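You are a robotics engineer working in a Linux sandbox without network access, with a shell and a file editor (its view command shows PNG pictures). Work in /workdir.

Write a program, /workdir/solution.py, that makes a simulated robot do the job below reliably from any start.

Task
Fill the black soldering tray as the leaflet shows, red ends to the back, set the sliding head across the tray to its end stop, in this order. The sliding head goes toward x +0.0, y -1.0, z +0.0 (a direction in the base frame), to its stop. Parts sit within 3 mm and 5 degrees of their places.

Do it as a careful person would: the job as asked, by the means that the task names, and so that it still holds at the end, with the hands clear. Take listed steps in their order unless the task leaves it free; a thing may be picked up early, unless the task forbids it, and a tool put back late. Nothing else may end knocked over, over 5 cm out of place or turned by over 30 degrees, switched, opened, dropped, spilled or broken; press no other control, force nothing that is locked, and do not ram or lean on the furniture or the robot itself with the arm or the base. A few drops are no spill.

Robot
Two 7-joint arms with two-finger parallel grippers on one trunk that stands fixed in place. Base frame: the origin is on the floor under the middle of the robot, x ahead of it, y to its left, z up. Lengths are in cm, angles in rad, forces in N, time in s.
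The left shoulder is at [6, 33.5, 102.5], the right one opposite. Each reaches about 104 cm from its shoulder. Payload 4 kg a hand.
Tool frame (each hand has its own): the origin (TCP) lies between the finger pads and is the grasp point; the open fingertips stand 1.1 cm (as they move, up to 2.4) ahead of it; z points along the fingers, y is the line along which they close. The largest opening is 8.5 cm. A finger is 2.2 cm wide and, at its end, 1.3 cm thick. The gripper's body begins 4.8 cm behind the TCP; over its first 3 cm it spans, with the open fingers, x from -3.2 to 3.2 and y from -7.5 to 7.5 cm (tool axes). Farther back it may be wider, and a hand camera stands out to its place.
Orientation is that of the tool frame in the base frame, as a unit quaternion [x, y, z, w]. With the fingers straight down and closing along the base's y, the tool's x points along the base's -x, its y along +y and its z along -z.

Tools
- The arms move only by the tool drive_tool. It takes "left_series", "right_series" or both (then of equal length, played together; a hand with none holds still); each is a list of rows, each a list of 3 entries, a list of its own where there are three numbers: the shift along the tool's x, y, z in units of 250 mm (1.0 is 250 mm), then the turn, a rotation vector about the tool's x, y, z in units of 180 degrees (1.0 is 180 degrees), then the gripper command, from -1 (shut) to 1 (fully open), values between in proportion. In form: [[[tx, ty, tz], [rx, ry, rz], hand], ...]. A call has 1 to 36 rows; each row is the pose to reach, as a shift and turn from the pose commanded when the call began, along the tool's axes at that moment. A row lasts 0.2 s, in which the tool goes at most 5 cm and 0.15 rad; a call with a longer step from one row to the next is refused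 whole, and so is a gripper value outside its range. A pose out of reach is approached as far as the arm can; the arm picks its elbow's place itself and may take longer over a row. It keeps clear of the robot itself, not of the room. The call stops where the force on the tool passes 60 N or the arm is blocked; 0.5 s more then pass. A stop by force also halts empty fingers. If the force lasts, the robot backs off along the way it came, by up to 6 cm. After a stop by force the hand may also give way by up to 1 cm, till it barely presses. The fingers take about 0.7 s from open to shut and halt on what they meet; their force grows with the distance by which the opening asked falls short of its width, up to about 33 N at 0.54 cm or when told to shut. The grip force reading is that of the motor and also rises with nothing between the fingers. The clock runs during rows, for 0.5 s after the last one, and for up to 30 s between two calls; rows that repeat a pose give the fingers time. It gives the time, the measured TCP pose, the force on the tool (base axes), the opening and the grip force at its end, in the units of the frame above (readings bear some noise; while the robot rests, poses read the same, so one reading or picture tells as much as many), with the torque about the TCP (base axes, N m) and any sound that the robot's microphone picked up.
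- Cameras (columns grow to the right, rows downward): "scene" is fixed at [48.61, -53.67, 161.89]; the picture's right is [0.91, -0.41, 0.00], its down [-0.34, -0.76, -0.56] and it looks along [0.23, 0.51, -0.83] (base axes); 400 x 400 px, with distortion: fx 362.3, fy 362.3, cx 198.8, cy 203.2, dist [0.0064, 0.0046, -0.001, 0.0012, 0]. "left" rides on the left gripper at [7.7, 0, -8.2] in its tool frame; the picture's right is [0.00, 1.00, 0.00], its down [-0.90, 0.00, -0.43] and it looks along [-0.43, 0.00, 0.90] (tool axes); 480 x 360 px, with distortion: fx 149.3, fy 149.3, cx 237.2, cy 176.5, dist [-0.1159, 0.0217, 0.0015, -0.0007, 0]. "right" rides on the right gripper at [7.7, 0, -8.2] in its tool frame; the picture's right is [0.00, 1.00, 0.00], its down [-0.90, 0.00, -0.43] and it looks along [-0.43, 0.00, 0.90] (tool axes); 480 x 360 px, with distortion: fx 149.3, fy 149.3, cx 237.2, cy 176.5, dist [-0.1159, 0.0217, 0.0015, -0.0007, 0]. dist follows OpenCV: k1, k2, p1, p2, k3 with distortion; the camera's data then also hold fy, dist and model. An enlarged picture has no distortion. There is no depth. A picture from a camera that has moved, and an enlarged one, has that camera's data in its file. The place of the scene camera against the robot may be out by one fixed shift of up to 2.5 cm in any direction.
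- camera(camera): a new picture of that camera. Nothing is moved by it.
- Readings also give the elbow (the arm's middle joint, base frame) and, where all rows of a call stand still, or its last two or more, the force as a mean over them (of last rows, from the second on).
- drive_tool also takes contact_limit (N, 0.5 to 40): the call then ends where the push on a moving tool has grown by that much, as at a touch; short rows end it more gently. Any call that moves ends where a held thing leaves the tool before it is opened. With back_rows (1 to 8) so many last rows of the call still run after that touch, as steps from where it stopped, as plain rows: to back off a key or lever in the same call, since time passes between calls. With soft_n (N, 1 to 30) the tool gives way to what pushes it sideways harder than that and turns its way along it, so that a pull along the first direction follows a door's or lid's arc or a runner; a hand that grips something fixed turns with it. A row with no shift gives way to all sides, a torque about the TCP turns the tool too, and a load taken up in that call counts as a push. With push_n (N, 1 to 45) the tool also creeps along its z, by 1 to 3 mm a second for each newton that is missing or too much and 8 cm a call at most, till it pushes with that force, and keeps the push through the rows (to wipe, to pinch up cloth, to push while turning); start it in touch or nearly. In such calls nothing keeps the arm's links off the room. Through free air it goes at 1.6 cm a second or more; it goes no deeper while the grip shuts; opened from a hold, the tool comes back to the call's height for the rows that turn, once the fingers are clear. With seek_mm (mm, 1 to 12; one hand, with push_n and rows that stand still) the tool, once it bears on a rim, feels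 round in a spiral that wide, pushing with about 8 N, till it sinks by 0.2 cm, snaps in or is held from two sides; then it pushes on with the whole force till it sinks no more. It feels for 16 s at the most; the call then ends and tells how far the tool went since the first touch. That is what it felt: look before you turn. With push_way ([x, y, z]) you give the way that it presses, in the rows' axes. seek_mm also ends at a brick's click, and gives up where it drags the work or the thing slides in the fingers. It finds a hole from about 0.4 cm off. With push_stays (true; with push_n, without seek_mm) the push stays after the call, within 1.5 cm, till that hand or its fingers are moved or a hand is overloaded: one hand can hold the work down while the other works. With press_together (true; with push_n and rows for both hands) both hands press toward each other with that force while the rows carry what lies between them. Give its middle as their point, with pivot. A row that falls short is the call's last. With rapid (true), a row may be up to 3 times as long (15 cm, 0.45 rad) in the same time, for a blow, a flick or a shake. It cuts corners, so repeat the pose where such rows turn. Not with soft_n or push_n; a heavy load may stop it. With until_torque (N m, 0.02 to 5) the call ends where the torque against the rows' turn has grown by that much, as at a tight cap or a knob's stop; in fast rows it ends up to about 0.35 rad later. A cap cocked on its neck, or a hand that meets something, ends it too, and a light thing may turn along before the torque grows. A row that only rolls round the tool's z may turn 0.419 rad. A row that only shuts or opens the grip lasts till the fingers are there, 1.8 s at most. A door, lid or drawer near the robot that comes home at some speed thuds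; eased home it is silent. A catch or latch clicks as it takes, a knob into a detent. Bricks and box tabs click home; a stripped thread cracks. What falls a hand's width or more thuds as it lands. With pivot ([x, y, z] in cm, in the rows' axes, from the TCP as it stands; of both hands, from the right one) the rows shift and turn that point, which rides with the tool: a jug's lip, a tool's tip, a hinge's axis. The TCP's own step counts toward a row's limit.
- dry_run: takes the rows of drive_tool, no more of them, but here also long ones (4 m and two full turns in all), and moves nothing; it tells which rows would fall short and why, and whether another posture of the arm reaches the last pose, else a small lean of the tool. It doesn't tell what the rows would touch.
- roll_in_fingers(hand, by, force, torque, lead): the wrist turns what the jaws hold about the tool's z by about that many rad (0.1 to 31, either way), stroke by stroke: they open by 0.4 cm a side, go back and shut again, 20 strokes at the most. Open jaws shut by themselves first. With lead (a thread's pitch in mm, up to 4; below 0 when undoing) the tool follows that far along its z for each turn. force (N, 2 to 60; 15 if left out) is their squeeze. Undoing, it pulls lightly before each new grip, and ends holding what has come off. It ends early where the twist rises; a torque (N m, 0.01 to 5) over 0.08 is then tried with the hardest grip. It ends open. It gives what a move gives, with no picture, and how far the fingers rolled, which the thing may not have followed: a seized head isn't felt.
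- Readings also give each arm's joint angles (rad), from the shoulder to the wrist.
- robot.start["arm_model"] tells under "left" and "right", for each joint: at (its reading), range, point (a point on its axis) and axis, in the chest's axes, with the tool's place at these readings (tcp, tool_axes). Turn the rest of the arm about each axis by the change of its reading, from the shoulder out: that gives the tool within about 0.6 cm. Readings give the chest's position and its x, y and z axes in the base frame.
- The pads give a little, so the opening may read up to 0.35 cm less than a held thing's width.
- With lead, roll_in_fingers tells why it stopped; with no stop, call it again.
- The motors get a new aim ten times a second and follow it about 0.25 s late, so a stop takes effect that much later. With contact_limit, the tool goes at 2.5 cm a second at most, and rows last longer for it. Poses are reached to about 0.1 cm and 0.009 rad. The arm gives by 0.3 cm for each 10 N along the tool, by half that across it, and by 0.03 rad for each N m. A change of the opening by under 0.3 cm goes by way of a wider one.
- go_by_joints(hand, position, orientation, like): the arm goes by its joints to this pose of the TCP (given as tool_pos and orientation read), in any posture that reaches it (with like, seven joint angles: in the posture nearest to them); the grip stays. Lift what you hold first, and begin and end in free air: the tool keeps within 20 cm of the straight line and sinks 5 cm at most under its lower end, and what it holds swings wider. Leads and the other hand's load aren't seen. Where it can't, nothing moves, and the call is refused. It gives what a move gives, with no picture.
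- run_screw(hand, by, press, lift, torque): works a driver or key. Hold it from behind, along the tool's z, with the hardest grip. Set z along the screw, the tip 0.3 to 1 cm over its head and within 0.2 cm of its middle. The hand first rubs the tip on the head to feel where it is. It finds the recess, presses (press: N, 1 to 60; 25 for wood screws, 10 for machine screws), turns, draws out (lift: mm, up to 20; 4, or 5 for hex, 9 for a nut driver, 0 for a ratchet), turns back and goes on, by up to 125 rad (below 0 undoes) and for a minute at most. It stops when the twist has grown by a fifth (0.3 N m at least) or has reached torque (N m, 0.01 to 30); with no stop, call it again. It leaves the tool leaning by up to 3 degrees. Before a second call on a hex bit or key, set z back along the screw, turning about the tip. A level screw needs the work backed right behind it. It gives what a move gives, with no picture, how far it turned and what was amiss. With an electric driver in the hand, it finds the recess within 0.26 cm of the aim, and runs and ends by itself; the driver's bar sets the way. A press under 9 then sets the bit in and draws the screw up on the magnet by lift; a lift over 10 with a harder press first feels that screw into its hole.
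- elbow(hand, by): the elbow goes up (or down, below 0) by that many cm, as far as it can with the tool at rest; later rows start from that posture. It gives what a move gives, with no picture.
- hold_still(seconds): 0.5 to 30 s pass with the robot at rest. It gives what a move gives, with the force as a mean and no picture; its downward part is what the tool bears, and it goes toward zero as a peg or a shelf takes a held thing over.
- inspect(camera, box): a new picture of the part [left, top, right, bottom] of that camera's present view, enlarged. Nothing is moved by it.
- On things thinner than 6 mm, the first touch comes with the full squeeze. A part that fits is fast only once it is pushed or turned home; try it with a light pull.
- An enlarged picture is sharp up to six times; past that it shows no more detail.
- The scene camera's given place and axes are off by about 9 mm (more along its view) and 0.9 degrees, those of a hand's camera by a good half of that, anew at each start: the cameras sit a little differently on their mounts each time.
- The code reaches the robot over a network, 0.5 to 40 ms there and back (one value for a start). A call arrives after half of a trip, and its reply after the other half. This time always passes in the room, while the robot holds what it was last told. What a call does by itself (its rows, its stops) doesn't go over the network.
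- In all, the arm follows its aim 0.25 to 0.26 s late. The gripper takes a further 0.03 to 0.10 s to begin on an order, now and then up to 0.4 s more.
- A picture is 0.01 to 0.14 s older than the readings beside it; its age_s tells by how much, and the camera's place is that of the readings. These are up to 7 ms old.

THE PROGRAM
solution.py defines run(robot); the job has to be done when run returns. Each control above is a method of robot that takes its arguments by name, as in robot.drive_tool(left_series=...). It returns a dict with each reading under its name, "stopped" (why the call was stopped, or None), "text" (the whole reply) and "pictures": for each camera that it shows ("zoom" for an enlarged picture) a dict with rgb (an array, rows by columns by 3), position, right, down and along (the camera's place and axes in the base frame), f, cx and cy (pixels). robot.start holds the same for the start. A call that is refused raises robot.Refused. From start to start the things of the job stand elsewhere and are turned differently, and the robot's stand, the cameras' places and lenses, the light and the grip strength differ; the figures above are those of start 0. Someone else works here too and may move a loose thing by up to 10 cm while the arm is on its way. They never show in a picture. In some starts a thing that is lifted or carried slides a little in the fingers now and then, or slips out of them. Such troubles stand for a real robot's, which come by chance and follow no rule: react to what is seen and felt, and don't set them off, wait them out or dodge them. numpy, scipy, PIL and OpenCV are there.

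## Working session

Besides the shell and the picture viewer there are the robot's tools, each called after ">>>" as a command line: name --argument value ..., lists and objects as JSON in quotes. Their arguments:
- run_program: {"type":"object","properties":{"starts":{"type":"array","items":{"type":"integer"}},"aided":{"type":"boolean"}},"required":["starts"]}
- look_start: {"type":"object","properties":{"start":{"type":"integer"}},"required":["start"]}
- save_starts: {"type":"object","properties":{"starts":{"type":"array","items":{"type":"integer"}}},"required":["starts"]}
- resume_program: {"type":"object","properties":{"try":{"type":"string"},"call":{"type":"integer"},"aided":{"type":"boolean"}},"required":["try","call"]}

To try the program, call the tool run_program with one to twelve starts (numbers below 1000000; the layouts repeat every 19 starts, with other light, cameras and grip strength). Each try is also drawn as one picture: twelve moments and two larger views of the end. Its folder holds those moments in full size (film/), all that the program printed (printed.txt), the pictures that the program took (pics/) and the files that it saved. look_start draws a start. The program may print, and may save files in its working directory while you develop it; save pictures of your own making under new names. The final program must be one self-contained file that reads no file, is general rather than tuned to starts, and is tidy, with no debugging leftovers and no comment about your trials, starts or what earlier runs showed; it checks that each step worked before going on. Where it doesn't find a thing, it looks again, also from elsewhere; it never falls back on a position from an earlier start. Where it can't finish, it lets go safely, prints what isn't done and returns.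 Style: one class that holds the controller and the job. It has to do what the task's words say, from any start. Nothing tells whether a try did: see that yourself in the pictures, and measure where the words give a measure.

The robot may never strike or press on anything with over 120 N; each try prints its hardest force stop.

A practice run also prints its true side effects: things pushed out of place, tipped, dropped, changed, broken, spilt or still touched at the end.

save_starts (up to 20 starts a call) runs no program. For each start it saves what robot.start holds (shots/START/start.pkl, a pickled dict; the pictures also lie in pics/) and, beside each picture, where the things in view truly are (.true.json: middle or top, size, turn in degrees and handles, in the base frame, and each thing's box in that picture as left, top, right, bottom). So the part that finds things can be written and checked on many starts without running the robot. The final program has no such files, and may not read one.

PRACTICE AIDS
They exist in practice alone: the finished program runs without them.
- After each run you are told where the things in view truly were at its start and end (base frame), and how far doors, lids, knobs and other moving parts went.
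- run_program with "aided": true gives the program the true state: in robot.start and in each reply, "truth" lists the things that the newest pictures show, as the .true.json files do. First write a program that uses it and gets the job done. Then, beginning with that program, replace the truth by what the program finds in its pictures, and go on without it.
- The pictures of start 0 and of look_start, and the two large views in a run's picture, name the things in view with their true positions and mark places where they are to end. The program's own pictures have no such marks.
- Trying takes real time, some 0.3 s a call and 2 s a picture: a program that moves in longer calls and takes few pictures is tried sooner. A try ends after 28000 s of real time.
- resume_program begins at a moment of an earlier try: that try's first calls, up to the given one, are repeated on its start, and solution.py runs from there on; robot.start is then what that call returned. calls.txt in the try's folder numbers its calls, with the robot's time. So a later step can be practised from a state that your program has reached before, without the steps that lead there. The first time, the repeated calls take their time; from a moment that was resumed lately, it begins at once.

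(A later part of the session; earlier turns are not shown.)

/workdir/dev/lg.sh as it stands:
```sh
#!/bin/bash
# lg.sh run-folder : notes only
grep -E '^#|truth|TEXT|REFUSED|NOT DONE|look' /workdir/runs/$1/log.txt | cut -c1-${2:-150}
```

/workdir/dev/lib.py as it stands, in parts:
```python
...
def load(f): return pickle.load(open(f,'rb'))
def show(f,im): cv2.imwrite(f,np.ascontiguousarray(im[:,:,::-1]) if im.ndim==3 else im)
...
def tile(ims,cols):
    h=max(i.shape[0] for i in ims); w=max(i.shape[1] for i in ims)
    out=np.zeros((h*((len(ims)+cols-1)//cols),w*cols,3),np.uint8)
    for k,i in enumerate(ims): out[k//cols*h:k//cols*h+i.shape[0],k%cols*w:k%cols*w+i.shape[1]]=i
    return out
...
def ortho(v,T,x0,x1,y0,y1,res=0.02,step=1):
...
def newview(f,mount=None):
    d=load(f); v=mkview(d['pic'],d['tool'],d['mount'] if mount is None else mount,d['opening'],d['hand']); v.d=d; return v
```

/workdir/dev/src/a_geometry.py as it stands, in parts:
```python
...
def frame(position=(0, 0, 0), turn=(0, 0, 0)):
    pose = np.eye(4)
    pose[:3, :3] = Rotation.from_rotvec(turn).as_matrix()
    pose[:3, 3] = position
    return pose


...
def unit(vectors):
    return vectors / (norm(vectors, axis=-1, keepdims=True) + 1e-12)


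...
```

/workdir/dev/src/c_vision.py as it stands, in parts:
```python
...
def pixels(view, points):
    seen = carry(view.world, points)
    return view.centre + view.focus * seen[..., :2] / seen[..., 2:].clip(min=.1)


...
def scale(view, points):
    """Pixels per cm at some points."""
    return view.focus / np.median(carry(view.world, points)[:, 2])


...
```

View /tmp/w/a.png

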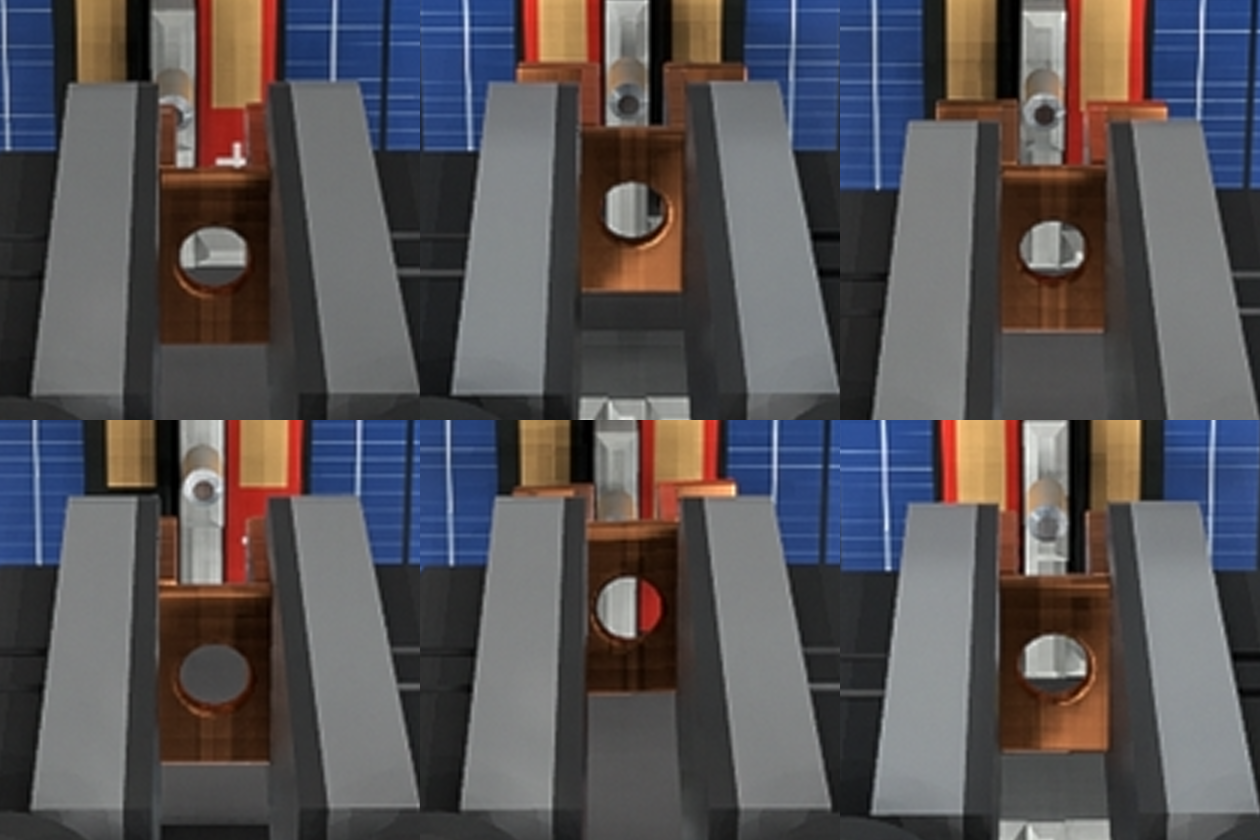

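View /tmp/w/b.png

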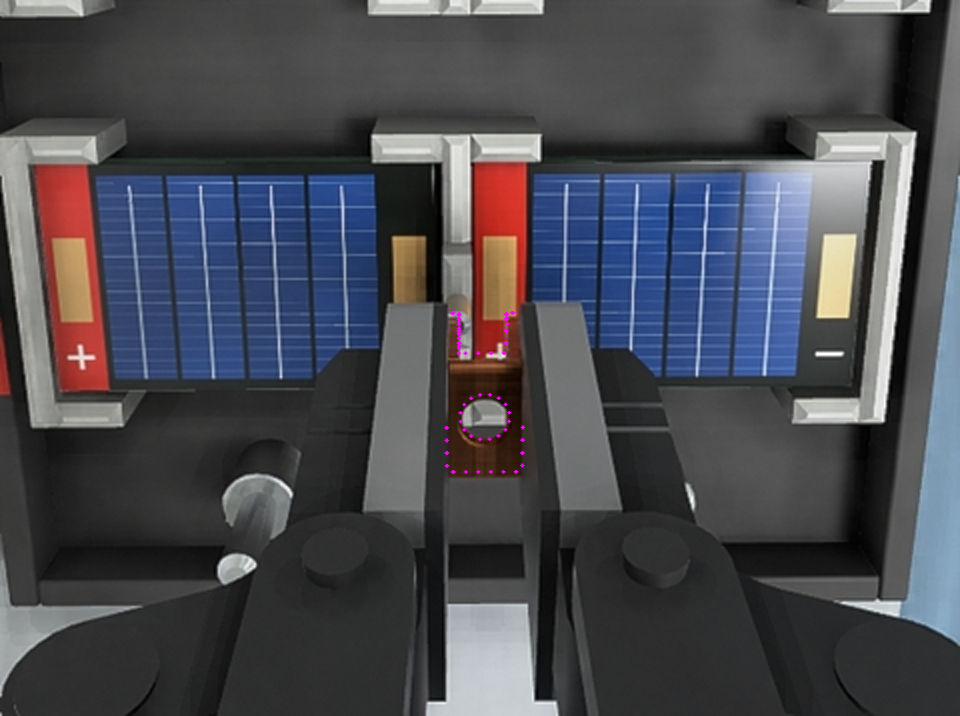

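```bash
cd /workdir; L=runs/020_start1/log.txt; awk '/look 55 /,/look 62 /' $L | cut -c1-210; echo; awk '/look 83 /,/look 85 /' $L | cut -c1-210; echo; awk '/look 101 /,/look 102 /' $L | cut -c1-210
```

```text
  [159] look 55 sight left [68.6 31.9 74.8] r=4.1
   truth  link [68.4, 31.8, 74.7] -23.0 0
# sight 0.981 [ 0.052  0.051  0.029  0.007  0.001 -0.007]
  [160] t=341.6 drive l n=18 p=[68.11, 31.95, 76.73] F=[0.5, -0.2, -0.5] w=1.97 g=0.0 q=[-0.0, 0.9, 0.0, 1.4, -0.1, 0.7, 0.5] {'contact_limit': 4, 'soft_n': 30} 
  [161] t=342.5 drive l n=1 p=[68.27, 31.94, 76.93] F=[0.1, 0.4, 0.3] w=0.91 g=30.7 q=[-0.0, 0.9, 0.0, 1.4, -0.1, 0.7, 0.5]  
  [162] t=344.8 drive l n=9 p=[68.19, 32.0, 81.05] F=[0.5, 0.0, -0.5] w=0.91 g=30.2 q=[-0.0, 0.9, 0.0, 1.3, -0.1, 0.8, 0.5] {'contact_limit': 12, 'soft_n': 30} 
  [163] t=351.2 drive l n=26 p=[70.15, 7.58, 83.06] F=[-0.1, -0.2, 0.0] w=0.91 g=31.3 q=[0.2, 1.1, -0.3, 0.8, 0.1, 1.2, 1.2]  
  [164] t=352.1 drive l n=2 p=[70.24, 7.65, 82.26] F=[-0.1, -0.3, -0.1] w=0.91 g=31.3 q=[0.2, 1.1, -0.3, 0.8, 0.1, 1.2, 1.2] {'contact_limit': 4, 'soft_n': 30} 
  [165] look 56 look_at_slot left [70.4  7.2 79.3] r=4.4
   truth  link [70.2, 7.3, 80.2] -90.0 0
# local tray 0.955 [ 0.322  0.046  0.116  0.    -0.     0.002]
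# hold 0.38 [ 0.06   0.007  0.001  0.     0.009 -0.002] [-0.153  0.007  2.14 ]
# wide hold 0.333 [ 0.262  0.005 -0.009  0.001  0.88   0.004]
  [166] t=361.6 drive l n=34 p=[75.74, 37.1, 80.77] F=[0.4, -1.2, -0.5] w=0.84 g=30.8 q=[-0.0, 1.0, 0.1, 1.0, -0.1, 1.0, 0.1]  
  [167] t=366.4 drive l n=25 p=[75.7, 36.97, 76.77] F=[0.4, -0.1, 1.0] w=0.84 g=31.0 q=[-0.0, 1.1, 0.1, 1.0, -0.1, 0.9, 0.1] {'contact_limit': 3, 'soft_n': 30} stopped in row 22 (left hand): the force on the to
  [168] t=367.3 drive l n=1 p=[75.69, 36.96, 76.76] F=[0.7, -0.4, -0.7] w=1.28 g=0.1 q=[-0.0, 1.1, 0.1, 1.0, -0.1, 0.9, 0.1]  
  [169] t=369.5 drive l n=8 p=[75.79, 37.05, 80.67] F=[0.0, 0.6, -0.3] w=1.28 g=0.1 q=[-0.0, 1.0, 0.1, 1.0, -0.1, 1.0, 0.1] {'contact_limit': 12, 'soft_n': 30} 
  [170] t=371.4 drive l n=7 p=[65.47, 33.09, 91.65] F=[0.2, 0.1, -1.0] w=8.52 g=0.0 q=[0.1, 0.6, 0.1, 1.6, -0.1, 0.6, 0.1]  
  [171] look 57 survey left [70.5 32.9 74. ] r=15.8
  [172] look 58 notice left [75.9 36.8 75.3] r=3.7
# identify link 0.89 [75.951 36.851 75.002  0.016  0.001 -3.134]
# PLAN left link [65.164 31.899 74.632] cost 8.422 room 0.9 att [   2.   11. -193.] 0.84 2.0 [0.  0.  4.2]
  [173] t=379.9 drive l n=36 p=[65.35, 32.07, 81.91] F=[-1.1, -0.1, -0.3] w=2.01 g=0.0 q=[-0.2, 1.1, -0.6, 1.0, 0.5, 1.4, 2.8]  
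  [174] t=382.3 drive l n=9 p=[65.33, 31.8, 81.07] F=[-0.2, -0.3, -0.1] w=2.01 g=0.0 q=[-0.2, 1.1, -0.6, 0.9, 0.6, 1.4, 3.0]  
  [175] look 59 sight left [65.2 31.9 74.6] r=4.1
   truth  link [64.9, 31.8, 74.7] -13.0 0
# sight 0.919 [ 0.232  0.117  0.008 -0.001  0.014 -0.007]
  [176] t=386.6 drive l n=18 p=[65.2, 31.74, 76.92] F=[0.5, 0.2, 0.6] w=2.01 g=0.0 q=[-0.2, 1.2, -0.6, 1.0, 0.6, 1.3, 3.0] {'contact_limit': 4, 'soft_n': 30} 
  [177] t=387.5 drive l n=1 p=[65.19, 31.74, 76.91] F=[0.6, -1.0, 0.0] w=0.89 g=31.4 q=[-0.2, 1.2, -0.6, 1.0, 0.6, 1.3, 3.0]  
  [178] t=389.8 drive l n=9 p=[65.1, 31.66, 81.13] F=[-0.6, 0.2, -1.3] w=0.89 g=30.9 q=[-0.2, 1.1, -0.6, 1.0, 0.6, 1.4, 3.0] {'contact_limit': 12, 'soft_n': 30} 
  [179] t=398.3 drive l n=36 p=[62.2, 18.03, 83.4] F=[0.8, -0.9, 0.0] w=0.89 g=31.0 q=[0.3, 0.9, 0.0, 1.1, 0.1, 1.2, 0.3]  
  [180] t=404.6 drive l n=29 p=[70.49, 6.95, 83.42] F=[-0.6, 0.3, -0.5] w=0.89 g=30.5 q=[0.5, 1.3, 0.5, 0.3, -0.3, 1.6, -1.9]  
  [181] t=405.5 drive l n=2 p=[70.52, 6.99, 82.32] F=[-0.5, 0.4, -0.1] w=0.89 g=30.9 q=[0.5, 1.3, 0.5, 0.3, -0.3, 1.6, -1.9] {'contact_limit': 4, 'soft_n': 30} 
  [182] look 60 look_at_slot left [70.5  7.2 79.3] r=4.4
   truth  link [70.5, 7.3, 79.6] -91.0 3
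# local tray 0.857 [ 0.043  0.037  0.025  0.    -0.     0.002]
# hold 0.62 [ 0.267  0.005 -0.114  0.    -0.004 -0.004] [ 0.134 -0.005  2.354]
# wide hold 0.481 [ 0.745 -0.03  -0.975 -0.    -0.553 -0.009]
  [183] t=414.0 drive l n=36 p=[70.53, 7.65, 83.68] F=[0.8, 0.2, -1.1] w=0.83 g=30.0 q=[0.2, 1.1, -0.2, 0.7, -0.0, 1.3, 1.2]  
  [184] t=415.3 drive l n=4 p=[70.64, 7.81, 83.59] F=[-0.3, -0.2, -0.6] w=0.83 g=31.1 q=[0.2, 1.1, -0.2, 0.7, 0.0, 1.3, 1.2]  
  [185] t=416.2 drive l n=2 p=[70.47, 7.79, 82.62] F=[1.0, 0.4, 0.3] w=0.83 g=30.6 q=[0.2, 1.1, -0.2, 0.8, 0.0, 1.2, 1.2] {'contact_limit': 4, 'soft_n': 30} 
  [186] look 61 look_at_slot left [70.5  7.3 79.3] r=4.4
   truth  link [70.5, 7.5, 79.8] 90.0 3
# local tray 0.897 [ 0.035  0.088 -0.018 -0.    -0.    -0.003]
# hold 0.16 [ 0.01   0.029 -0.035 -0.     0.039 -0.009] [ 0.138 -0.034  2.39 ]
# wide hold 0.284 [ 0.545  0.159 -0.685  0.    -0.511  0.004]
  [187] t=423.2 drive l n=26 p=[68.23, 32.09, 81.42] F=[0.4, 0.3, 0.4] w=0.83 g=30.9 q=[0.0, 0.9, 0.1, 1.3, -0.2, 0.8, 0.6]  
  [188] t=427.1 drive l n=25 p=[68.31, 32.21, 77.67] F=[0.0, 0.5, 1.0] w=0.83 g=30.7 q=[0.0, 0.9, 0.1, 1.4, -0.2, 0.7, 0.6] {'contact_limit': 3, 'soft_n': 30} stopped in row 17 (left hand): the force on the too
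  [189] t=428.1 drive l n=1 p=[68.31, 32.21, 77.67] F=[-0.4, 0.5, 0.1] w=1.3 g=0.1 q=[0.0, 0.9, 0.1, 1.4, -0.2, 0.7, 0.6]  
  [190] t=430.2 drive l n=8 p=[68.27, 32.18, 81.43] F=[0.4, -0.3, 0.0] w=1.3 g=0.1 q=[0.0, 0.9, 0.1, 1.3, -0.2, 0.8, 0.6] {'contact_limit': 12, 'soft_n': 30} 
  [191] t=432.3 drive l n=8 p=[65.35, 32.97, 91.88] F=[0.2, 0.1, 0.1] w=8.54 g=0.1 q=[0.2, 0.6, 0.3, 1.6, -0.2, 0.7, 0.2]  
  [192] look 62 survey left [70.5 32.9 74. ] r=15.8

  [260] look 83 sight left [73.2 33.6 75.1] r=4.1
   truth  link [72.9, 33.5, 74.7] -14.0 0
# sight 0.896 [ 0.239  0.32  -0.385 -0.     0.001 -0.012]
  [261] t=587.6 drive l n=19 p=[72.8, 33.54, 76.92] F=[-0.1, 0.2, 0.6] w=1.99 g=0.0 q=[-0.1, 1.0, -0.0, 1.2, -0.0, 0.8, 0.3] {'contact_limit': 4, 'soft_n': 30} 
  [262] t=588.9 drive l n=1 p=[72.79, 33.51, 76.93] F=[-0.1, 0.1, -0.4] w=0.87 g=31.0 q=[-0.1, 1.0, -0.0, 1.2, -0.0, 0.8, 0.3]  
  [263] t=591.3 drive l n=9 p=[72.65, 33.44, 81.14] F=[1.2, -0.1, -0.4] w=0.86 g=30.6 q=[-0.1, 0.9, -0.0, 1.1, -0.0, 0.9, 0.3] {'contact_limit': 12, 'soft_n': 30} 
  [264] t=598.0 drive l n=28 p=[70.51, 7.43, 83.32] F=[0.3, 0.2, -0.7] w=0.86 g=31.0 q=[0.2, 1.1, -0.4, 0.7, 0.2, 1.3, 1.2]  
  [265] t=599.0 drive l n=2 p=[70.43, 7.47, 82.51] F=[0.3, 0.3, 0.0] w=0.86 g=30.4 q=[0.2, 1.1, -0.4, 0.8, 0.2, 1.2, 1.2] {'contact_limit': 4, 'soft_n': 30} 
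  [266] look 84 look_at_slot left [70.5  7.2 79.3] r=4.4
   truth  link [70.4, 7.2, 79.4] -88.0 6
# local tray 0.875 [ 0.081  0.145 -0.036 -0.    -0.    -0.002]
# hold 0.117 [-0.072 -0.229 -0.003  0.     0.003 -0.001] [-0.074 -0.229  2.187]
# wide hold 0.276 [-0.613 -0.21  -0.926  0.     0.274  0.004]
  [267] t=604.2 drive l n=26 p=[55.73, 29.85, 84.7] F=[-1.5, 1.2, 0.8] w=0.0 g=23.3 q=[-0.1, 0.6, -0.1, 1.8, 0.0, 0.6, 0.5]  stopped in row 19 (left hand): the held thing left the tool; the commanded pose is no
     TEXT stopped in row 19 (left hand): the held thing left the tool; the commanded pose is now the measured one
# MISHAP a part slipped out of the fingers
  [268] t=606.8 drive l n=10 p=[51.26, 25.78, 91.75] F=[-0.6, -0.2, -0.8] w=8.52 g=0.1 q=[0.3, 0.3, 0.1, 2.0, 0.0, 0.5, -0.2]  
  [269] look 85 survey left [56.5 25.9 74. ] r=15.8

  [317] look 101 sight left [70.6 39.8 74.6] r=4.1
   truth  link [70.6, 39.8, 74.7] -178.0 0
# sight 0.919 [-0.04  -0.05   0.26   0.011 -0.006  0.009]
  [318] t=752.7 drive l n=17 p=[70.81, 39.79, 76.97] F=[0.5, -0.8, 0.0] w=2.02 g=0.0 q=[-0.2, 1.3, -0.7, 0.6, 0.6, 1.5, 3.0] {'contact_limit': 4, 'soft_n': 30} 
  [319] t=753.6 drive l n=1 p=[70.88, 39.73, 76.96] F=[-0.8, -0.2, 0.3] w=0.9 g=30.9 q=[-0.2, 1.3, -0.7, 0.6, 0.6, 1.5, 3.0]  
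  [320] t=755.8 drive l n=9 p=[70.85, 39.88, 80.13] F=[0.3, 0.1, 0.2] w=0.0 g=24.0 q=[-0.2, 1.3, -0.7, 0.5, 0.6, 1.6, 3.0] {'contact_limit': 12, 'soft_n': 30} stopped in row 9 (left hand): the held thing left t
     TEXT stopped in row 9 (left hand): the held thing left the tool; the commanded pose is now the measured one
# MISHAP a part slipped out of the fingers
  [321] t=763.5 drive l n=36 p=[65.6, 33.07, 91.39] F=[0.3, 0.7, -0.3] w=8.52 g=0.1 q=[-0.0, 0.6, -0.1, 1.6, 0.1, 0.7, 0.1]  
  [322] t=765.2 drive l n=6 p=[65.51, 32.9, 91.97] F=[0.0, 0.2, 0.1] w=8.52 g=0.0 q=[-0.0, 0.6, -0.0, 1.6, 0.0, 0.6, -0.0]  
  [323] look 102 survey left [70.5 32.9 74. ] r=15.8
```

```bash
cd /workdir; dev/lg.sh 020_start6 150 | awk '/identify link/{f=1} f' | grep -vE 'look .* (notice|survey)' | head -120
```

```text
# identify link 0.917 [77.946 36.584 74.891  0.012  0.007 -2.367]
# identify link 0.895 [72.024 36.234 74.833  0.007 -0.004 -3.112]
# identify link 0.867 [67.746 34.222 74.621 -0.007 -0.013 -3.031]
# identify link 0.908 [61.14  28.712 74.685 -0.007 -0.014 -2.974]
# PLAN left link [61.14  28.712 74.685] cost 8.345 room 0.9 att [  -2.   10. -170.] 0.84 2.0 [0.  0.  4.2]
  [154] look 52 sight left [61.1 28.7 74.7] r=4.1
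   truth  link [61.0, 28.5, 74.7] 9.0 0
# sight 0.945 [ 0.307  0.031  0.107 -0.01   0.008 -0.005]
  [161] look 53 look_at_slot left [70.5  7.3 79.2] r=4.4
   truth  link [70.8, 7.1, 80.1] -90.0 0
# local tray 0.926 [-0.193  0.051  0.235  0.    -0.    -0.   ]
# hold 0.896 [-0.066 -0.02   0.002 -0.    -0.014 -0.004] [-0.169  0.02   2.153]
# INSERT link wobble 0 left 0.01
  [165] look 54 look_at_slot left [70.5  7.3 75.8] r=4.4
   truth  link [70.5, 7.2, 77.0] -92.0 0
# local tray 0.932 [-0.194  0.081  0.075  0.     0.     0.003]
# SEATED link 0.701 0.134 [-0.075  0.026  0.047 -0.005  0.001 -0.037]
# PLAN left link [67.746 34.222 74.621] cost 8.739 room 0.9 att [  -2.   10. -174.] 0.84 2.0 [0.  0.  4.2]
  [168] look 55 sight left [67.7 34.2 74.6] r=4.1
   truth  link [67.6, 34.0, 74.7] 6.0 0
# sight 0.945 [ 0.374  0.065  0.085 -0.007  0.009 -0.008]
  [174] look 56 look_at_slot left [70.5  1.1 79.2] r=4.4
   truth  link [70.3, 1.1, 80.4] 90.0 1
# local tray 0.937 [ 0.159  0.038 -0.062 -0.     0.     0.005]
# hold 0.239 [ 0.347  0.239 -0.019 -0.     0.003  0.   ] [ 0.259 -0.239  2.249]
# wide hold 0.582 [ 0.461  0.235 -0.74  -0.001 -0.638  0.003]
# identify link 0.909 [71.53  35.996 75.016  0.019 -0.006 -3.106]
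# identify link 0.923 [60.457 28.638 75.024  0.003 -0.01  -2.975]
# PLAN left link [60.457 28.638 75.024] cost 8.581 room 0.9 att [  -2.   10. -170.] 0.84 2.0 [0.  0.  4.2]
  [186] look 60 sight left [60.5 28.6 75. ] r=4.1
   truth  link [60.6, 28.6, 74.7] 9.0 0
# sight 0.946 [-0.139 -0.027 -0.166 -0.009  0.007 -0.006]
  [192] look 61 look_at_slot left [70.5  1.1 79.2] r=4.4
   truth  link [70.5, 1.0, 80.0] 90.0 1
# local tray 0.903 [-0.039  0.165  0.206 -0.     0.     0.003]
# hold 0.386 [-0.008 -0.02  -0.025  0.    -0.012 -0.004] [-0.113  0.02   2.193]
# wide hold 0.554 [ 0.328  0.01  -0.697  0.012 -0.726 -0.024]
# identify link 0.958 [60.81  28.345 74.938  0.004  0.003 -2.969]
# PLAN left link [60.81  28.345 74.938] cost 8.566 room 0.9 att [  -2.   10. -170.] 0.84 2.0 [0.  0.  4.2]
  [203] look 64 sight left [60.8 28.3 74.9] r=4.1
   truth  link [60.8, 28.4, 74.7] 10.0 0
# sight 0.945 [ 0.005 -0.072 -0.104  0.     0.005 -0.006]
  [209] look 65 look_at_slot left [70.5  1.1 79.2] r=4.4
   truth  link [70.6, 1.1, 80.2] 90.0 1
# local tray 0.946 [-0.039  0.039  0.083 -0.    -0.     0.001]
# hold 0.263 [-0.046  0.014 -0.053  0.001 -0.022  0.029] [-0.18  -0.014  2.218]
# wide hold 0.213 [ 0.227  0.031 -0.806 -0.003 -0.708  0.016]
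# identify link 0.975 [60.878 28.329 74.986  0.003 -0.004 -2.971]
# PLAN left link [60.878 28.329 74.986] cost 8.564 room 0.9 att [  -2.   10. -170.] 0.84 2.0 [0.  0.  4.2]
  [220] look 68 sight left [60.9 28.3 75. ] r=4.1
   truth  link [60.9, 28.4, 74.7] 10.0 0
# sight 0.945 [ 0.133 -0.033 -0.202  0.001  0.002 -0.001]
  [226] look 69 look_at_slot left [70.5  1.1 79.2] r=4.4
   truth  link [70.6, 1.2, 80.2] 90.0 1
# local tray 0.912 [-0.053  0.039 -0.072 -0.     0.     0.006]
# hold 0.349 [-0.005 -0.02  -0.015  0.    -0.018  0.   ] [-0.081  0.02   2.201]
# wide hold 0.25 [ 0.403  0.011 -0.885  0.01  -0.63  -0.014]
# identify link 0.975 [60.827 28.274 74.993  0.005 -0.001 -2.964]
# PLAN left link [60.827 28.274 74.993] cost 8.563 room 0.9 att [  -2.   10. -170.] 0.84 2.0 [0.  0.  4.2]
  [237] look 72 sight left [60.8 28.3 75. ] r=4.1
   truth  link [60.9, 28.3, 74.7] 10.0 0
# sight 0.937 [-0.041 -0.001 -0.041 -0.003  0.    -0.012]
  [243] look 73 look_at_slot left [70.4  1.1 79.2] r=4.4
   truth  link [70.3, 1.1, 79.9] 90.0 1
# local tray 0.933 [ 0.206  0.074  0.264 -0.     0.     0.002]
# hold 0.291 [ 0.031  0.307 -0.013  0.    -0.011  0.001] [-0.11  -0.307  2.19 ]
# wide hold 0.361 [-0.376 -0.027 -0.267 -0.008 -0.921  0.012]
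# identify link 0.949 [71.538 35.921 75.011  0.017 -0.    -3.105]
# identify link 0.959 [60.593 28.123 74.876 -0.001  0.005 -2.972]
# PLAN left link [60.593 28.123 74.876] cost 8.56 room 0.9 att [  -1.   10. -170.] 0.84 2.0 [0.  0.  4.2]
  [255] look 77 sight left [60.6 28.1 74.9] r=4.1
   truth  link [60.7, 28.1, 74.7] 9.0 0
# sight 0.927 [-0.019  0.036 -0.053 -0.001  0.007 -0.008]
  [261] look 78 look_at_slot left [70.4  1.1 79.2] r=4.4
   truth  link [70.3, 1.4, 80.2] 90.0 0
# local tray 1.0 [ 0.143 -0.114  0.029 -0.    -0.     0.002]
# hold 0.221 [ 0.331  0.241 -0.013 -0.    -0.001  0.002] [ 0.229 -0.241  2.224]
# wide hold 0.278 [ 0.475  0.238 -0.576 -0.    -0.635  0.001]
# identify link 0.967 [60.412 28.11  74.976 -0.001 -0.    -2.966]
# PLAN left link [60.412 28.11  74.976] cost 8.562 room 0.9 att [  -2.   10. -170.] 0.84 2.0 [0.  0.  4.2]
  [272] look 81 sight left [60.4 28.1 75. ] r=4.1
   truth  link [60.5, 28.2, 74.7] 10.0 0
# sight 0.945 [-0.12  -0.083 -0.245 -0.     0.003 -0.009]
  [278] look 82 look_at_slot left [70.5  1.1 79.2] r=4.4
   truth  link [70.3, 1.1, 80.1] 90.0 0
# local tray 0.952 [ 0.134  0.097  0.148 -0.     0.    -0.001]
# hold 0.215 [ 0.327  0.237 -0.013 -0.    -0.003  0.002] [ 0.185 -0.237  2.261]
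# wide hold 0.275 [ 0.506  0.235 -0.529 -0.001 -0.644  0.004]
# identify link 0.943 [60.466 27.79  74.964  0.006 -0.004 -2.983]
# PLAN left link [60.466 27.79  74.964] cost 8.549 room 0.9 att [  -2.   10. -171.] 0.84 2.0 [0.  0.  4.2]
  [289] look 85 sight left [60.5 27.8 75. ] r=4.1
   truth  link [60.5, 27.9, 74.7] 9.0 0
# sight 0.927 [-0.055 -0.164 -0.053 -0.004  0.005 -0.006]
  [295] look 86 look_at_slot left [70.4  1.1 79.2] r=4.4
   truth  link [70.3, 0.9, 80.2] 90.0 1
# local tray 0.905 [ 0.155  0.248 -0.079 -0.     0.     0.003]
# hold 0.3 [ 0.052  0.24  -0.024 -0.    -0.016  0.002] [-0.043 -0.24   2.201]
# wide hold 0.585 [ 0.68   0.242 -0.488 -0.001 -0.659  0.002]
# identify link 0.964 [60.285 27.693 74.861  0.002  0.004 -2.984]
# PLAN left link [60.285 27.693 74.861] cost 8.549 room 0.9 att [  -1.   10. -171.] 0.84 2.0 [0.  0.  4.2]
  [306] look 89 sight left [60.3 27.7 74.9] r=4.1
   truth  link [60.3, 27.8, 74.7] 9.0 0
# sight 0.925 [ 0.005 -0.15  -0.117  0.001  0.005 -0.003]
  [312] look 90 look_at_slot left [70.4  1.1 79.2] r=4.4
   truth  link [70.4, 1.3, 80.2] 90.0 1
# local tray 0.885 [ 0.108 -0.138  0.023 -0.     0.     0.   ]
# hold 0.351 [ 0.046 -0.03   0.004 -0.    -0.006 -0.01 ] [-0.064  0.03   2.169]
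# wide hold 0.295 [ 0.526  0.209 -0.716 -0.001 -0.634  0.002]
# identify link 0.949 [71.548 35.844 74.877  0.011 -0.008 -3.105]
# identify link 0.943 [60.326 27.826 74.849 -0.004 -0.002 -2.99 ]
# PLAN left link [60.326 27.826 74.849] cost 8.553 room 0.9 att [  -2.   10. -171.] 0.84 2.0 [0.  0.  4.2]
  [324] look 94 sight left [60.3 27.8 74.8] r=4.1
   truth  link [60.5, 27.9, 74.7] 9.0 0
# sight 0.946 [-0.087 -0.078  0.016 -0.004  0.005  0.004]
  [330] look 95 look_at_slot left [70.5  1.1 79.2] r=4.4
   truth  link [70.6, 1.2, 79.9] 90.0 0
# local tray 0.902 [-0.074  0.101  0.279  0.     0.    -0.001]
# hold 0.266 [ 0.317  0.014 -0.039  0.001 -0.004  0.03 ] [ 0.206 -0.014  2.261]
# wide hold 0.276 [ 0.238  0.008 -0.694  0.007 -0.716 -0.012]
# identify link 0.939 [71.49  35.914 75.069  0.018  0.001 -3.104]
```

```bash
cd /workdir; cat > /tmp/w/a.py <<'EOF'
exec(open('/workdir/dev/lib.py').read())
ims=[]
for r,k in [(1,50),(1,52),(1,54),(1,55),(1,59),(1,86),(1,87),(1,90),(6,48),(6,49),(6,52),(6,54)]:
    v=newview(f'/workdir/runs/020_start{r}/v{k:03d}.pkl')
    t=min([t for t in v.d['truth'] if 'link' in t['name']],key=lambda t:norm(np.array(t['centre'])-v.d['point']))
    P=np.array(t['centre'],float)
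    c=pixels(v,P).astype(int); d=scale(v,P[None])
    print(r,k,t['centre'],t['yaw'],t['tilt'],round(d,1),np.degrees(np.arccos(unit(v.eye-P)[2])).round())
    R=int(2*d)
    ims+= [cv2.resize(v.rgb[max(0,c[1]-R):c[1]+R,c[0]-R:c[0]+R],(300,300),interpolation=cv2.INTER_CUBIC)]
show('/tmp/w/a.png',tile(ims,4))
print(t)
EOF
python3 /tmp/w/a.py
```

```text
1 50 [72.9, 33.5, 74.7] -14.0 0 35.4 8.0
1 52 [64.9, 31.8, 74.7] -13.0 0 35.3 9.0
1 54 [88.3, 27.8, 74.7] -17.0 0 33.6 23.0
1 55 [68.4, 31.8, 74.7] -23.0 0 43.7 19.0
1 59 [64.9, 31.8, 74.7] -13.0 0 44.4 17.0
1 86 [56.8, 25.8, 75.2] -93.0 180 36.5 4.0
1 87 [56.8, 25.8, 75.2] -93.0 180 41.6 18.0
1 90 [56.8, 25.8, 75.2] -93.0 180 41.0 18.0
6 48 [77.8, 36.4, 74.7] 45.0 0 34.0 17.0
6 49 [71.9, 36.0, 74.7] 1.0 0 35.4 7.0
6 52 [61.0, 28.5, 74.7] 9.0 0 44.2 20.0
6 54 [70.5, 7.2, 77.0] -92.0 0 43.4 23.0
{'name': 'copper link', 'centre': [70.5, 7.2, 77.0], 'size': [1.4, 1.9, 1.4], 'yaw': -92.0, 'tilt': 0, 'foot_top_z': [76.3, 77.7]}
```

View /tmp/w/a.png

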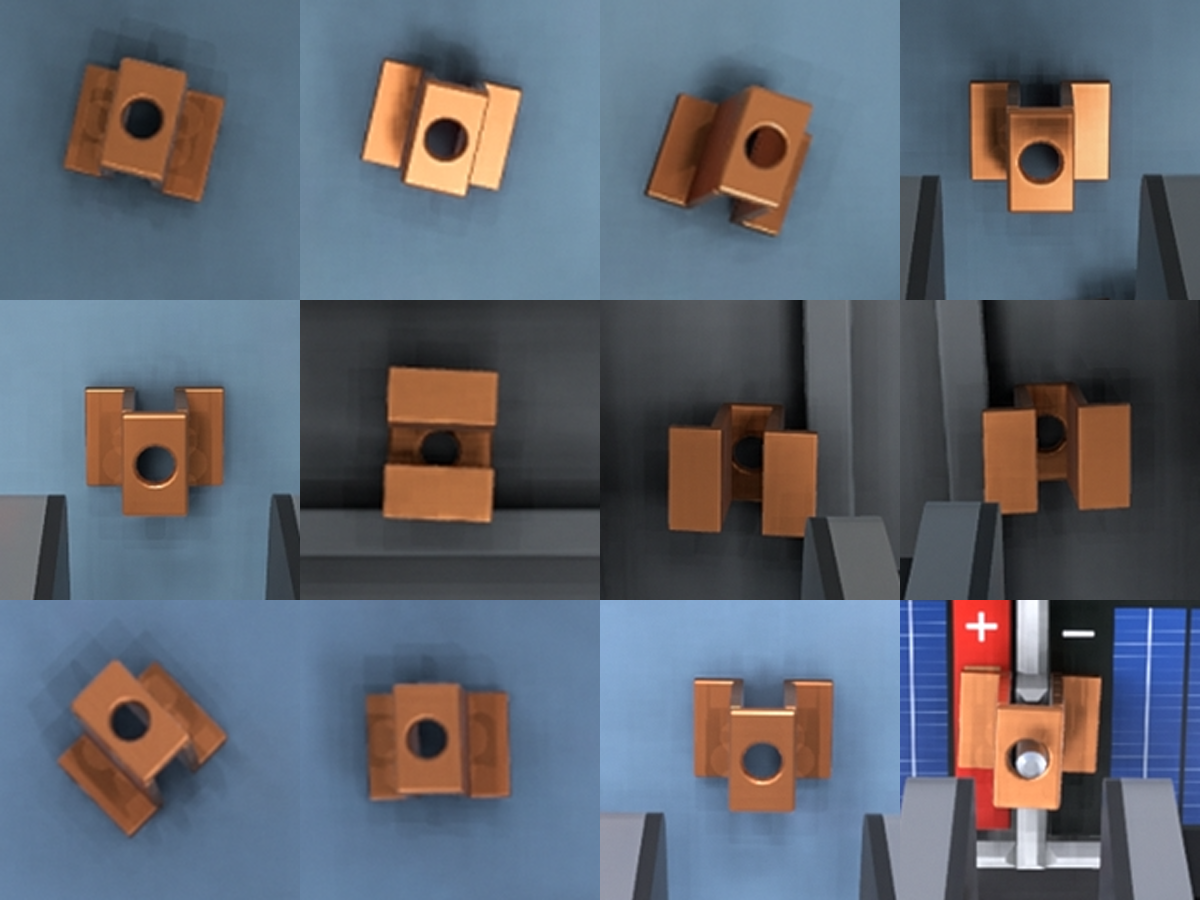

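View /workdir/runs/020_start1/film.png

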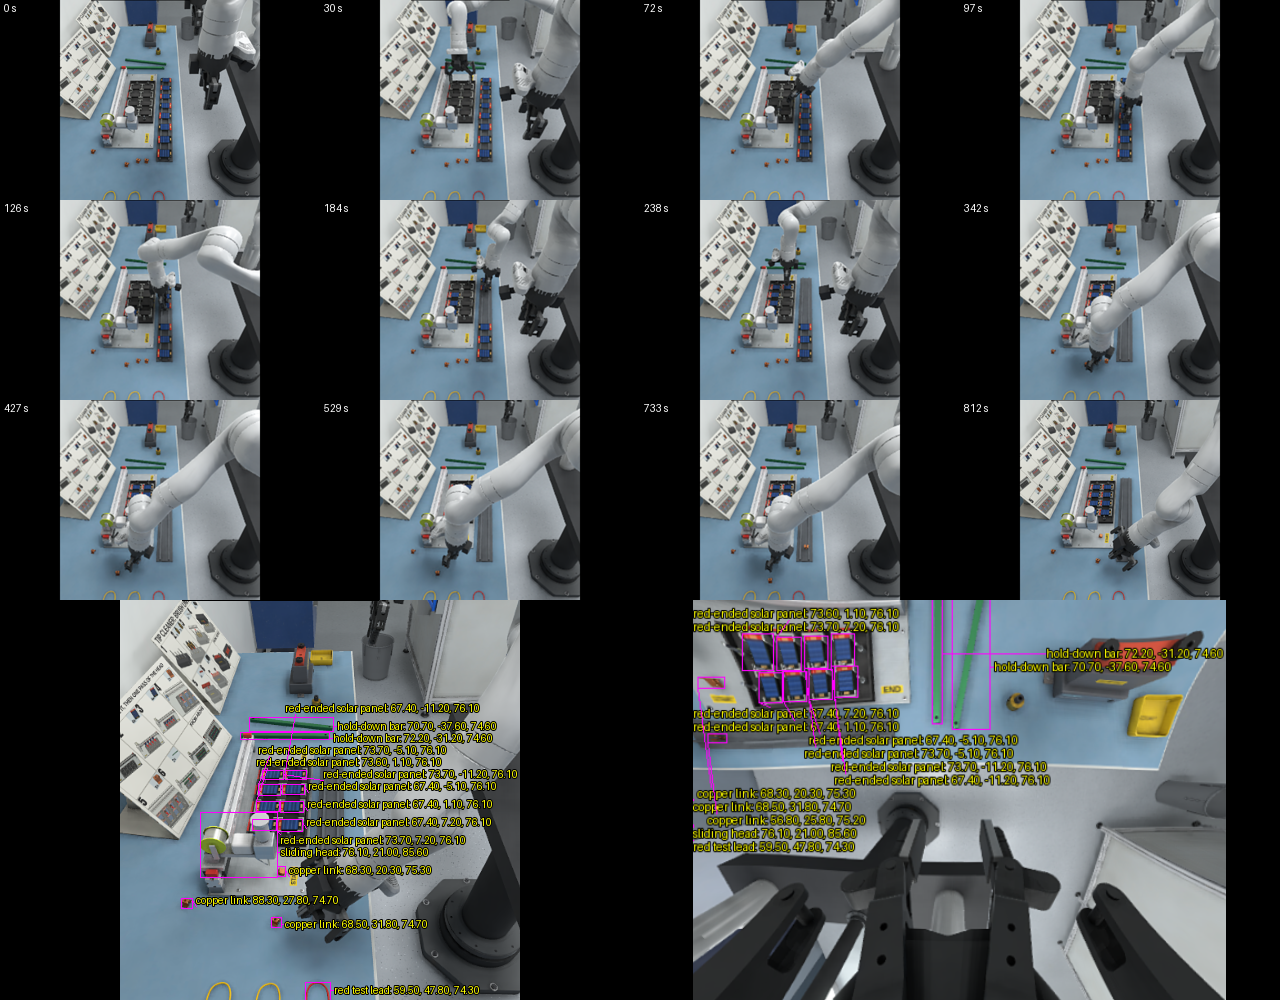

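```bash
cd /workdir; cat > /tmp/w/a.py <<'EOF'
exec(open('/workdir/dev/lib.py').read())
v=newview(f'/workdir/runs/020_start1/v085.pkl')
T=v.d['tray']
a=ortho(v,T@frame((0,0,-1.9)),-22,2,8,40,res=0.04,step=2)
show('/tmp/w/b.png',tile([cv2.resize(v.rgb,None,fx=1.6,fy=1.6,interpolation=cv2.INTER_CUBIC),a],2))
EOF
python3 /tmp/w/a.py
```

```text
(no output)
```

View /tmp/w/b.png

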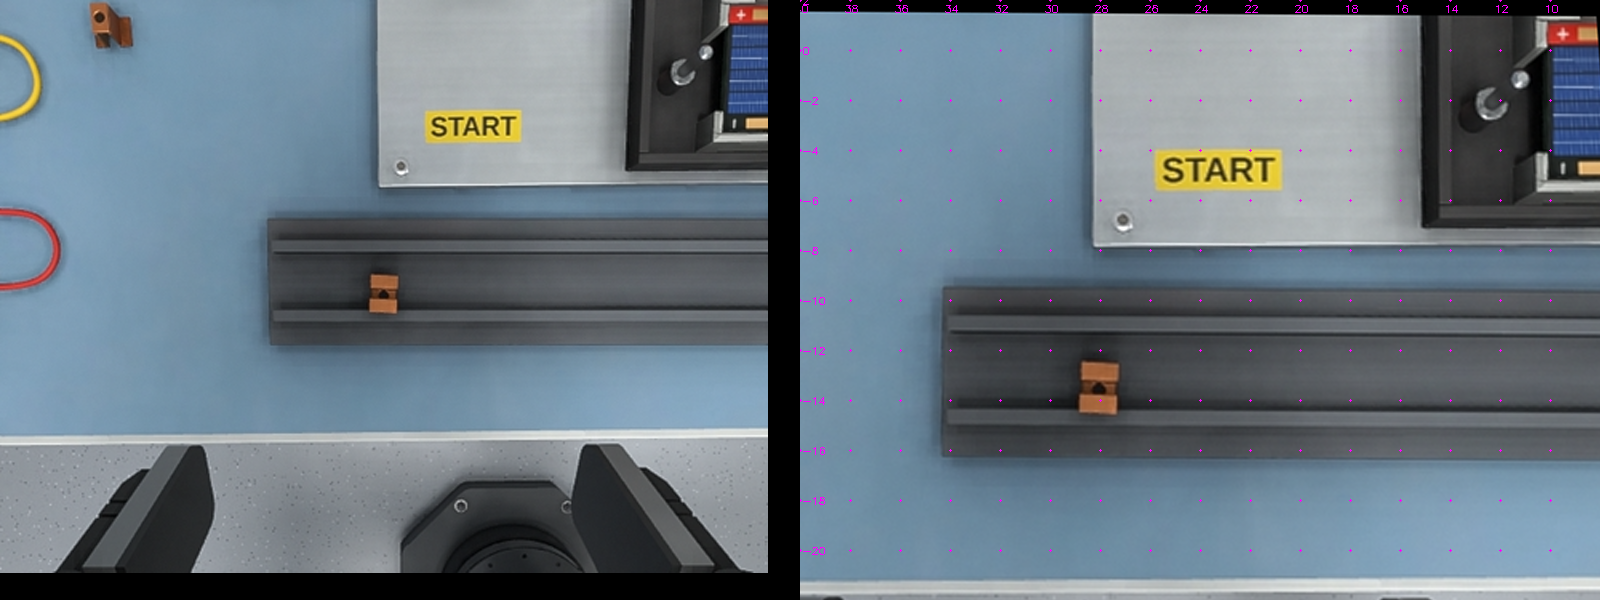

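```bash
cd /workdir; ls shots | head -30 | tr '\n' ' '; ls shots/0/pics; cat > /tmp/w/a.py <<'EOF'
exec(open('/workdir/dev/lib.py').read())
import json
for s in range(19):
    things={}
    for f in glob.glob(f'/workdir/shots/{s}/pics/*.true.json'):
        d=json.load(open(f)); d=d if isinstance(d,list) else d.get('things',d)
        for t in d:
            if 'centre' in t: things[(t['name'],tuple(t['centre']))]=t
    P=np.array([t['centre'] for t in things.values() if 'panel' in t['name']])
    k=np.polyfit(P[:,1],P[:,0],1)
    print(s,len(P),'x0 %.2f slope deg %.2f res %.2f y %.1f..%.1f'%(k[1],np.degrees(k[0]),np.std(P[:,0]-np.polyval(k,P[:,1])),P[:,1].min(),P[:,1].max()),[(t['centre'][:2],t['yaw']) for t in things.values() if 'link' in t['name']],[(t['centre'][:2],t['yaw']) for t in things.values() if 'bar' in t['name']])
print(set(n for n,_ in things))
v=newview(f'/workdir/runs/020_start1/v020.pkl')
T=v.d['tray']
a=ortho(v,T@frame((0,0,-1.9)),-22,2,-32,0,res=0.04,step=2)
show('/tmp/w/b.png',a)
EOF
python3 /tmp/w/a.py
```

```text
0 1 10 11 12 13 14 15 16 17 18 2 3 4 5 6 7 8 9 000_left.json
000_left.png
000_left.true.json
000_right.json
000_right.png
000_right.true.json
000_scene.json
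000_scene.png
000_scene.true.json
0 8 x0 56.22 slope deg -2.85 res 0.03 y -23.8..23.0 [([65.4, 32.3], -24.0), ([69.4, 30.1], 9.0), ([89.2, 19.7], 36.0)] [([70.2, -30.8], -3.0), ([68.3, -36.9], 7.0)]
1 9 x0 57.23 slope deg 0.62 res 0.03 y -17.9..29.0 [([64.9, 31.8], -13.0), ([68.4, 31.8], -23.0), ([72.9, 33.5], -14.0), ([88.3, 27.8], -17.0)] [([72.2, -31.2], -2.0), ([70.7, -37.6], -11.0)]
2 9 x0 55.99 slope deg 3.27 res 0.03 y -16.8..30.0 [([66.0, 29.7], 7.0), ([73.4, 36.1], 27.0), ([89.3, 23.2], -11.0), ([93.0, 19.5], -8.0)] [([71.8, -29.1], 5.0), ([64.3, -37.8], -4.0)]
3 9 x0 55.21 slope deg -2.07 res 0.03 y -18.5..28.4 [([72.2, 36.9], -15.0), ([63.2, 32.2], -3.0), ([76.0, 31.1], -32.0), ([81.2, 34.5], -29.0)] [([74.5, -31.5], -1.0), ([70.3, -38.1], -13.0)]
4 9 x0 55.32 slope deg -1.78 res 0.03 y -19.9..27.0 [([66.4, 29.6], 8.0), ([61.3, 33.0], 11.0), ([85.9, 31.7], -33.0), ([90.4, 29.6], 17.0)] [([68.9, -28.8], 6.0), ([72.7, -39.9], -6.0)]
5 9 x0 55.02 slope deg 1.52 res 0.03 y -20.9..26.0 [([60.2, 34.5], -30.0), ([68.8, 35.4], 24.0), ([75.8, 32.4], 21.0), ([85.2, 34.6], -12.0)] [([71.3, -29.2], 5.0), ([73.0, -35.1], 1.0)]
6 9 x0 54.76 slope deg 0.78 res 0.03 y -23.0..23.9 [([61.0, 28.5], 9.0), ([67.6, 34.0], 6.0), ([71.9, 36.0], 1.0)] [([73.8, -29.8], 1.0), ([67.7, -39.2], -3.0)]
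7 9 x0 57.16 slope deg 0.50 res 0.03 y -17.9..29.0 [([71.9, 35.7], -13.0), ([64.5, 28.8], 2.0), ([87.3, 24.5], -13.0), ([77.1, 34.0], -5.0)] [([67.4, -30.8], 0.0), ([74.8, -38.1], -2.0)]
8 9 x0 56.36 slope deg 2.69 res 0.03 y -20.0..26.8 [([63.8, 31.8], 25.0), ([77.1, 35.8], 5.0), ([72.2, 33.6], -2.0), ([73.9, 29.5], -1.0)] [([65.2, -29.1], 7.0), ([74.2, -39.7], 3.0)]
9 9 x0 55.26 slope deg 2.85 res 0.03 y -15.9..30.9 [([66.0, 34.9], 8.0), ([70.6, 31.7], 19.0), ([84.6, 29.6], 16.0), ([76.7, 31.3], -1.0)] [([66.5, -29.3], -2.0), ([75.1, -38.1], 23.0)]
10 9 x0 57.26 slope deg 0.70 res 0.02 y -13.1..33.8 [([63.7, 33.4], -12.0), ([64.3, 28.6], 13.0), ([86.4, 28.9], 23.0), ([77.9, 32.9], 31.0)] [([73.8, -29.1], 8.0), ([74.8, -36.9], 9.0)]
11 8 x0 56.83 slope deg -0.48 res 0.03 y -15.4..31.5 [([93.8, 24.6], 18.0)] [([69.8, -29.3], -9.0), ([68.9, -36.3], -5.0)]
12 8 x0 54.87 slope deg -2.57 res 0.00 y -20.6..26.2 [([63.0, 34.5], -13.0), ([70.2, 33.9], -29.0), ([85.2, 32.1], 27.0), ([89.2, 24.4], 36.0)] [([65.2, -28.0], 2.0), ([72.9, -38.7], 18.0)]
13 9 x0 56.23 slope deg -0.15 res 0.03 y -23.3..23.6 [([66.5, 29.8], 24.0), ([64.8, 35.9], 11.0), ([71.8, 29.3], -15.0), ([87.7, 31.4], 4.0)] [([70.1, -29.9], 0.0), ([79.1, -39.0], -21.0)]
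14 8 x0 56.41 slope deg -2.41 res 0.03 y -13.4..33.5 [([65.3, 35.7], -20.0), ([72.2, 35.7], 42.0), ([76.5, 35.2], 37.0), ([86.6, 29.5], 14.0)] [([68.4, -28.8], -7.0), ([76.6, -38.9], 21.0)]
15 9 x0 53.86 slope deg -0.69 res 0.02 y -18.7..28.2 [([65.4, 29.5], 23.0), ([60.7, 32.1], 20.0), ([92.9, 22.7], -21.0)] [([72.5, -29.7], 8.0), ([77.1, -39.9], 11.0)]
16 9 x0 53.72 slope deg -0.22 res 0.03 y -23.0..23.9 [([61.3, 32.8], -33.0), ([86.6, 24.9], 1.0), ([90.5, 23.1], -10.0)] [([68.4, -31.6], 1.0), ([69.2, -39.9], -9.0)]
17 9 x0 56.43 slope deg 0.41 res 0.03 y -21.6..25.3 [([73.4, 37.7], -5.0), ([70.7, 32.8], 20.0), ([67.3, 29.3], 1.0)] [([68.8, -28.8], -3.0), ([78.5, -39.4], 20.0)]
18 9 x0 55.25 slope deg -1.30 res 0.03 y -14.2..32.7 [([61.4, 30.2], 2.0), ([75.8, 35.7], -23.0), ([66.4, 32.4], 1.0), ([73.6, 30.4], 9.0)] [([71.7, -27.6], -3.0), ([81.1, -35.6], 3.0)]
{'hold-down bar', 'red-ended solar panel', 'copper link', 'long panel board', 'sliding head'}
```

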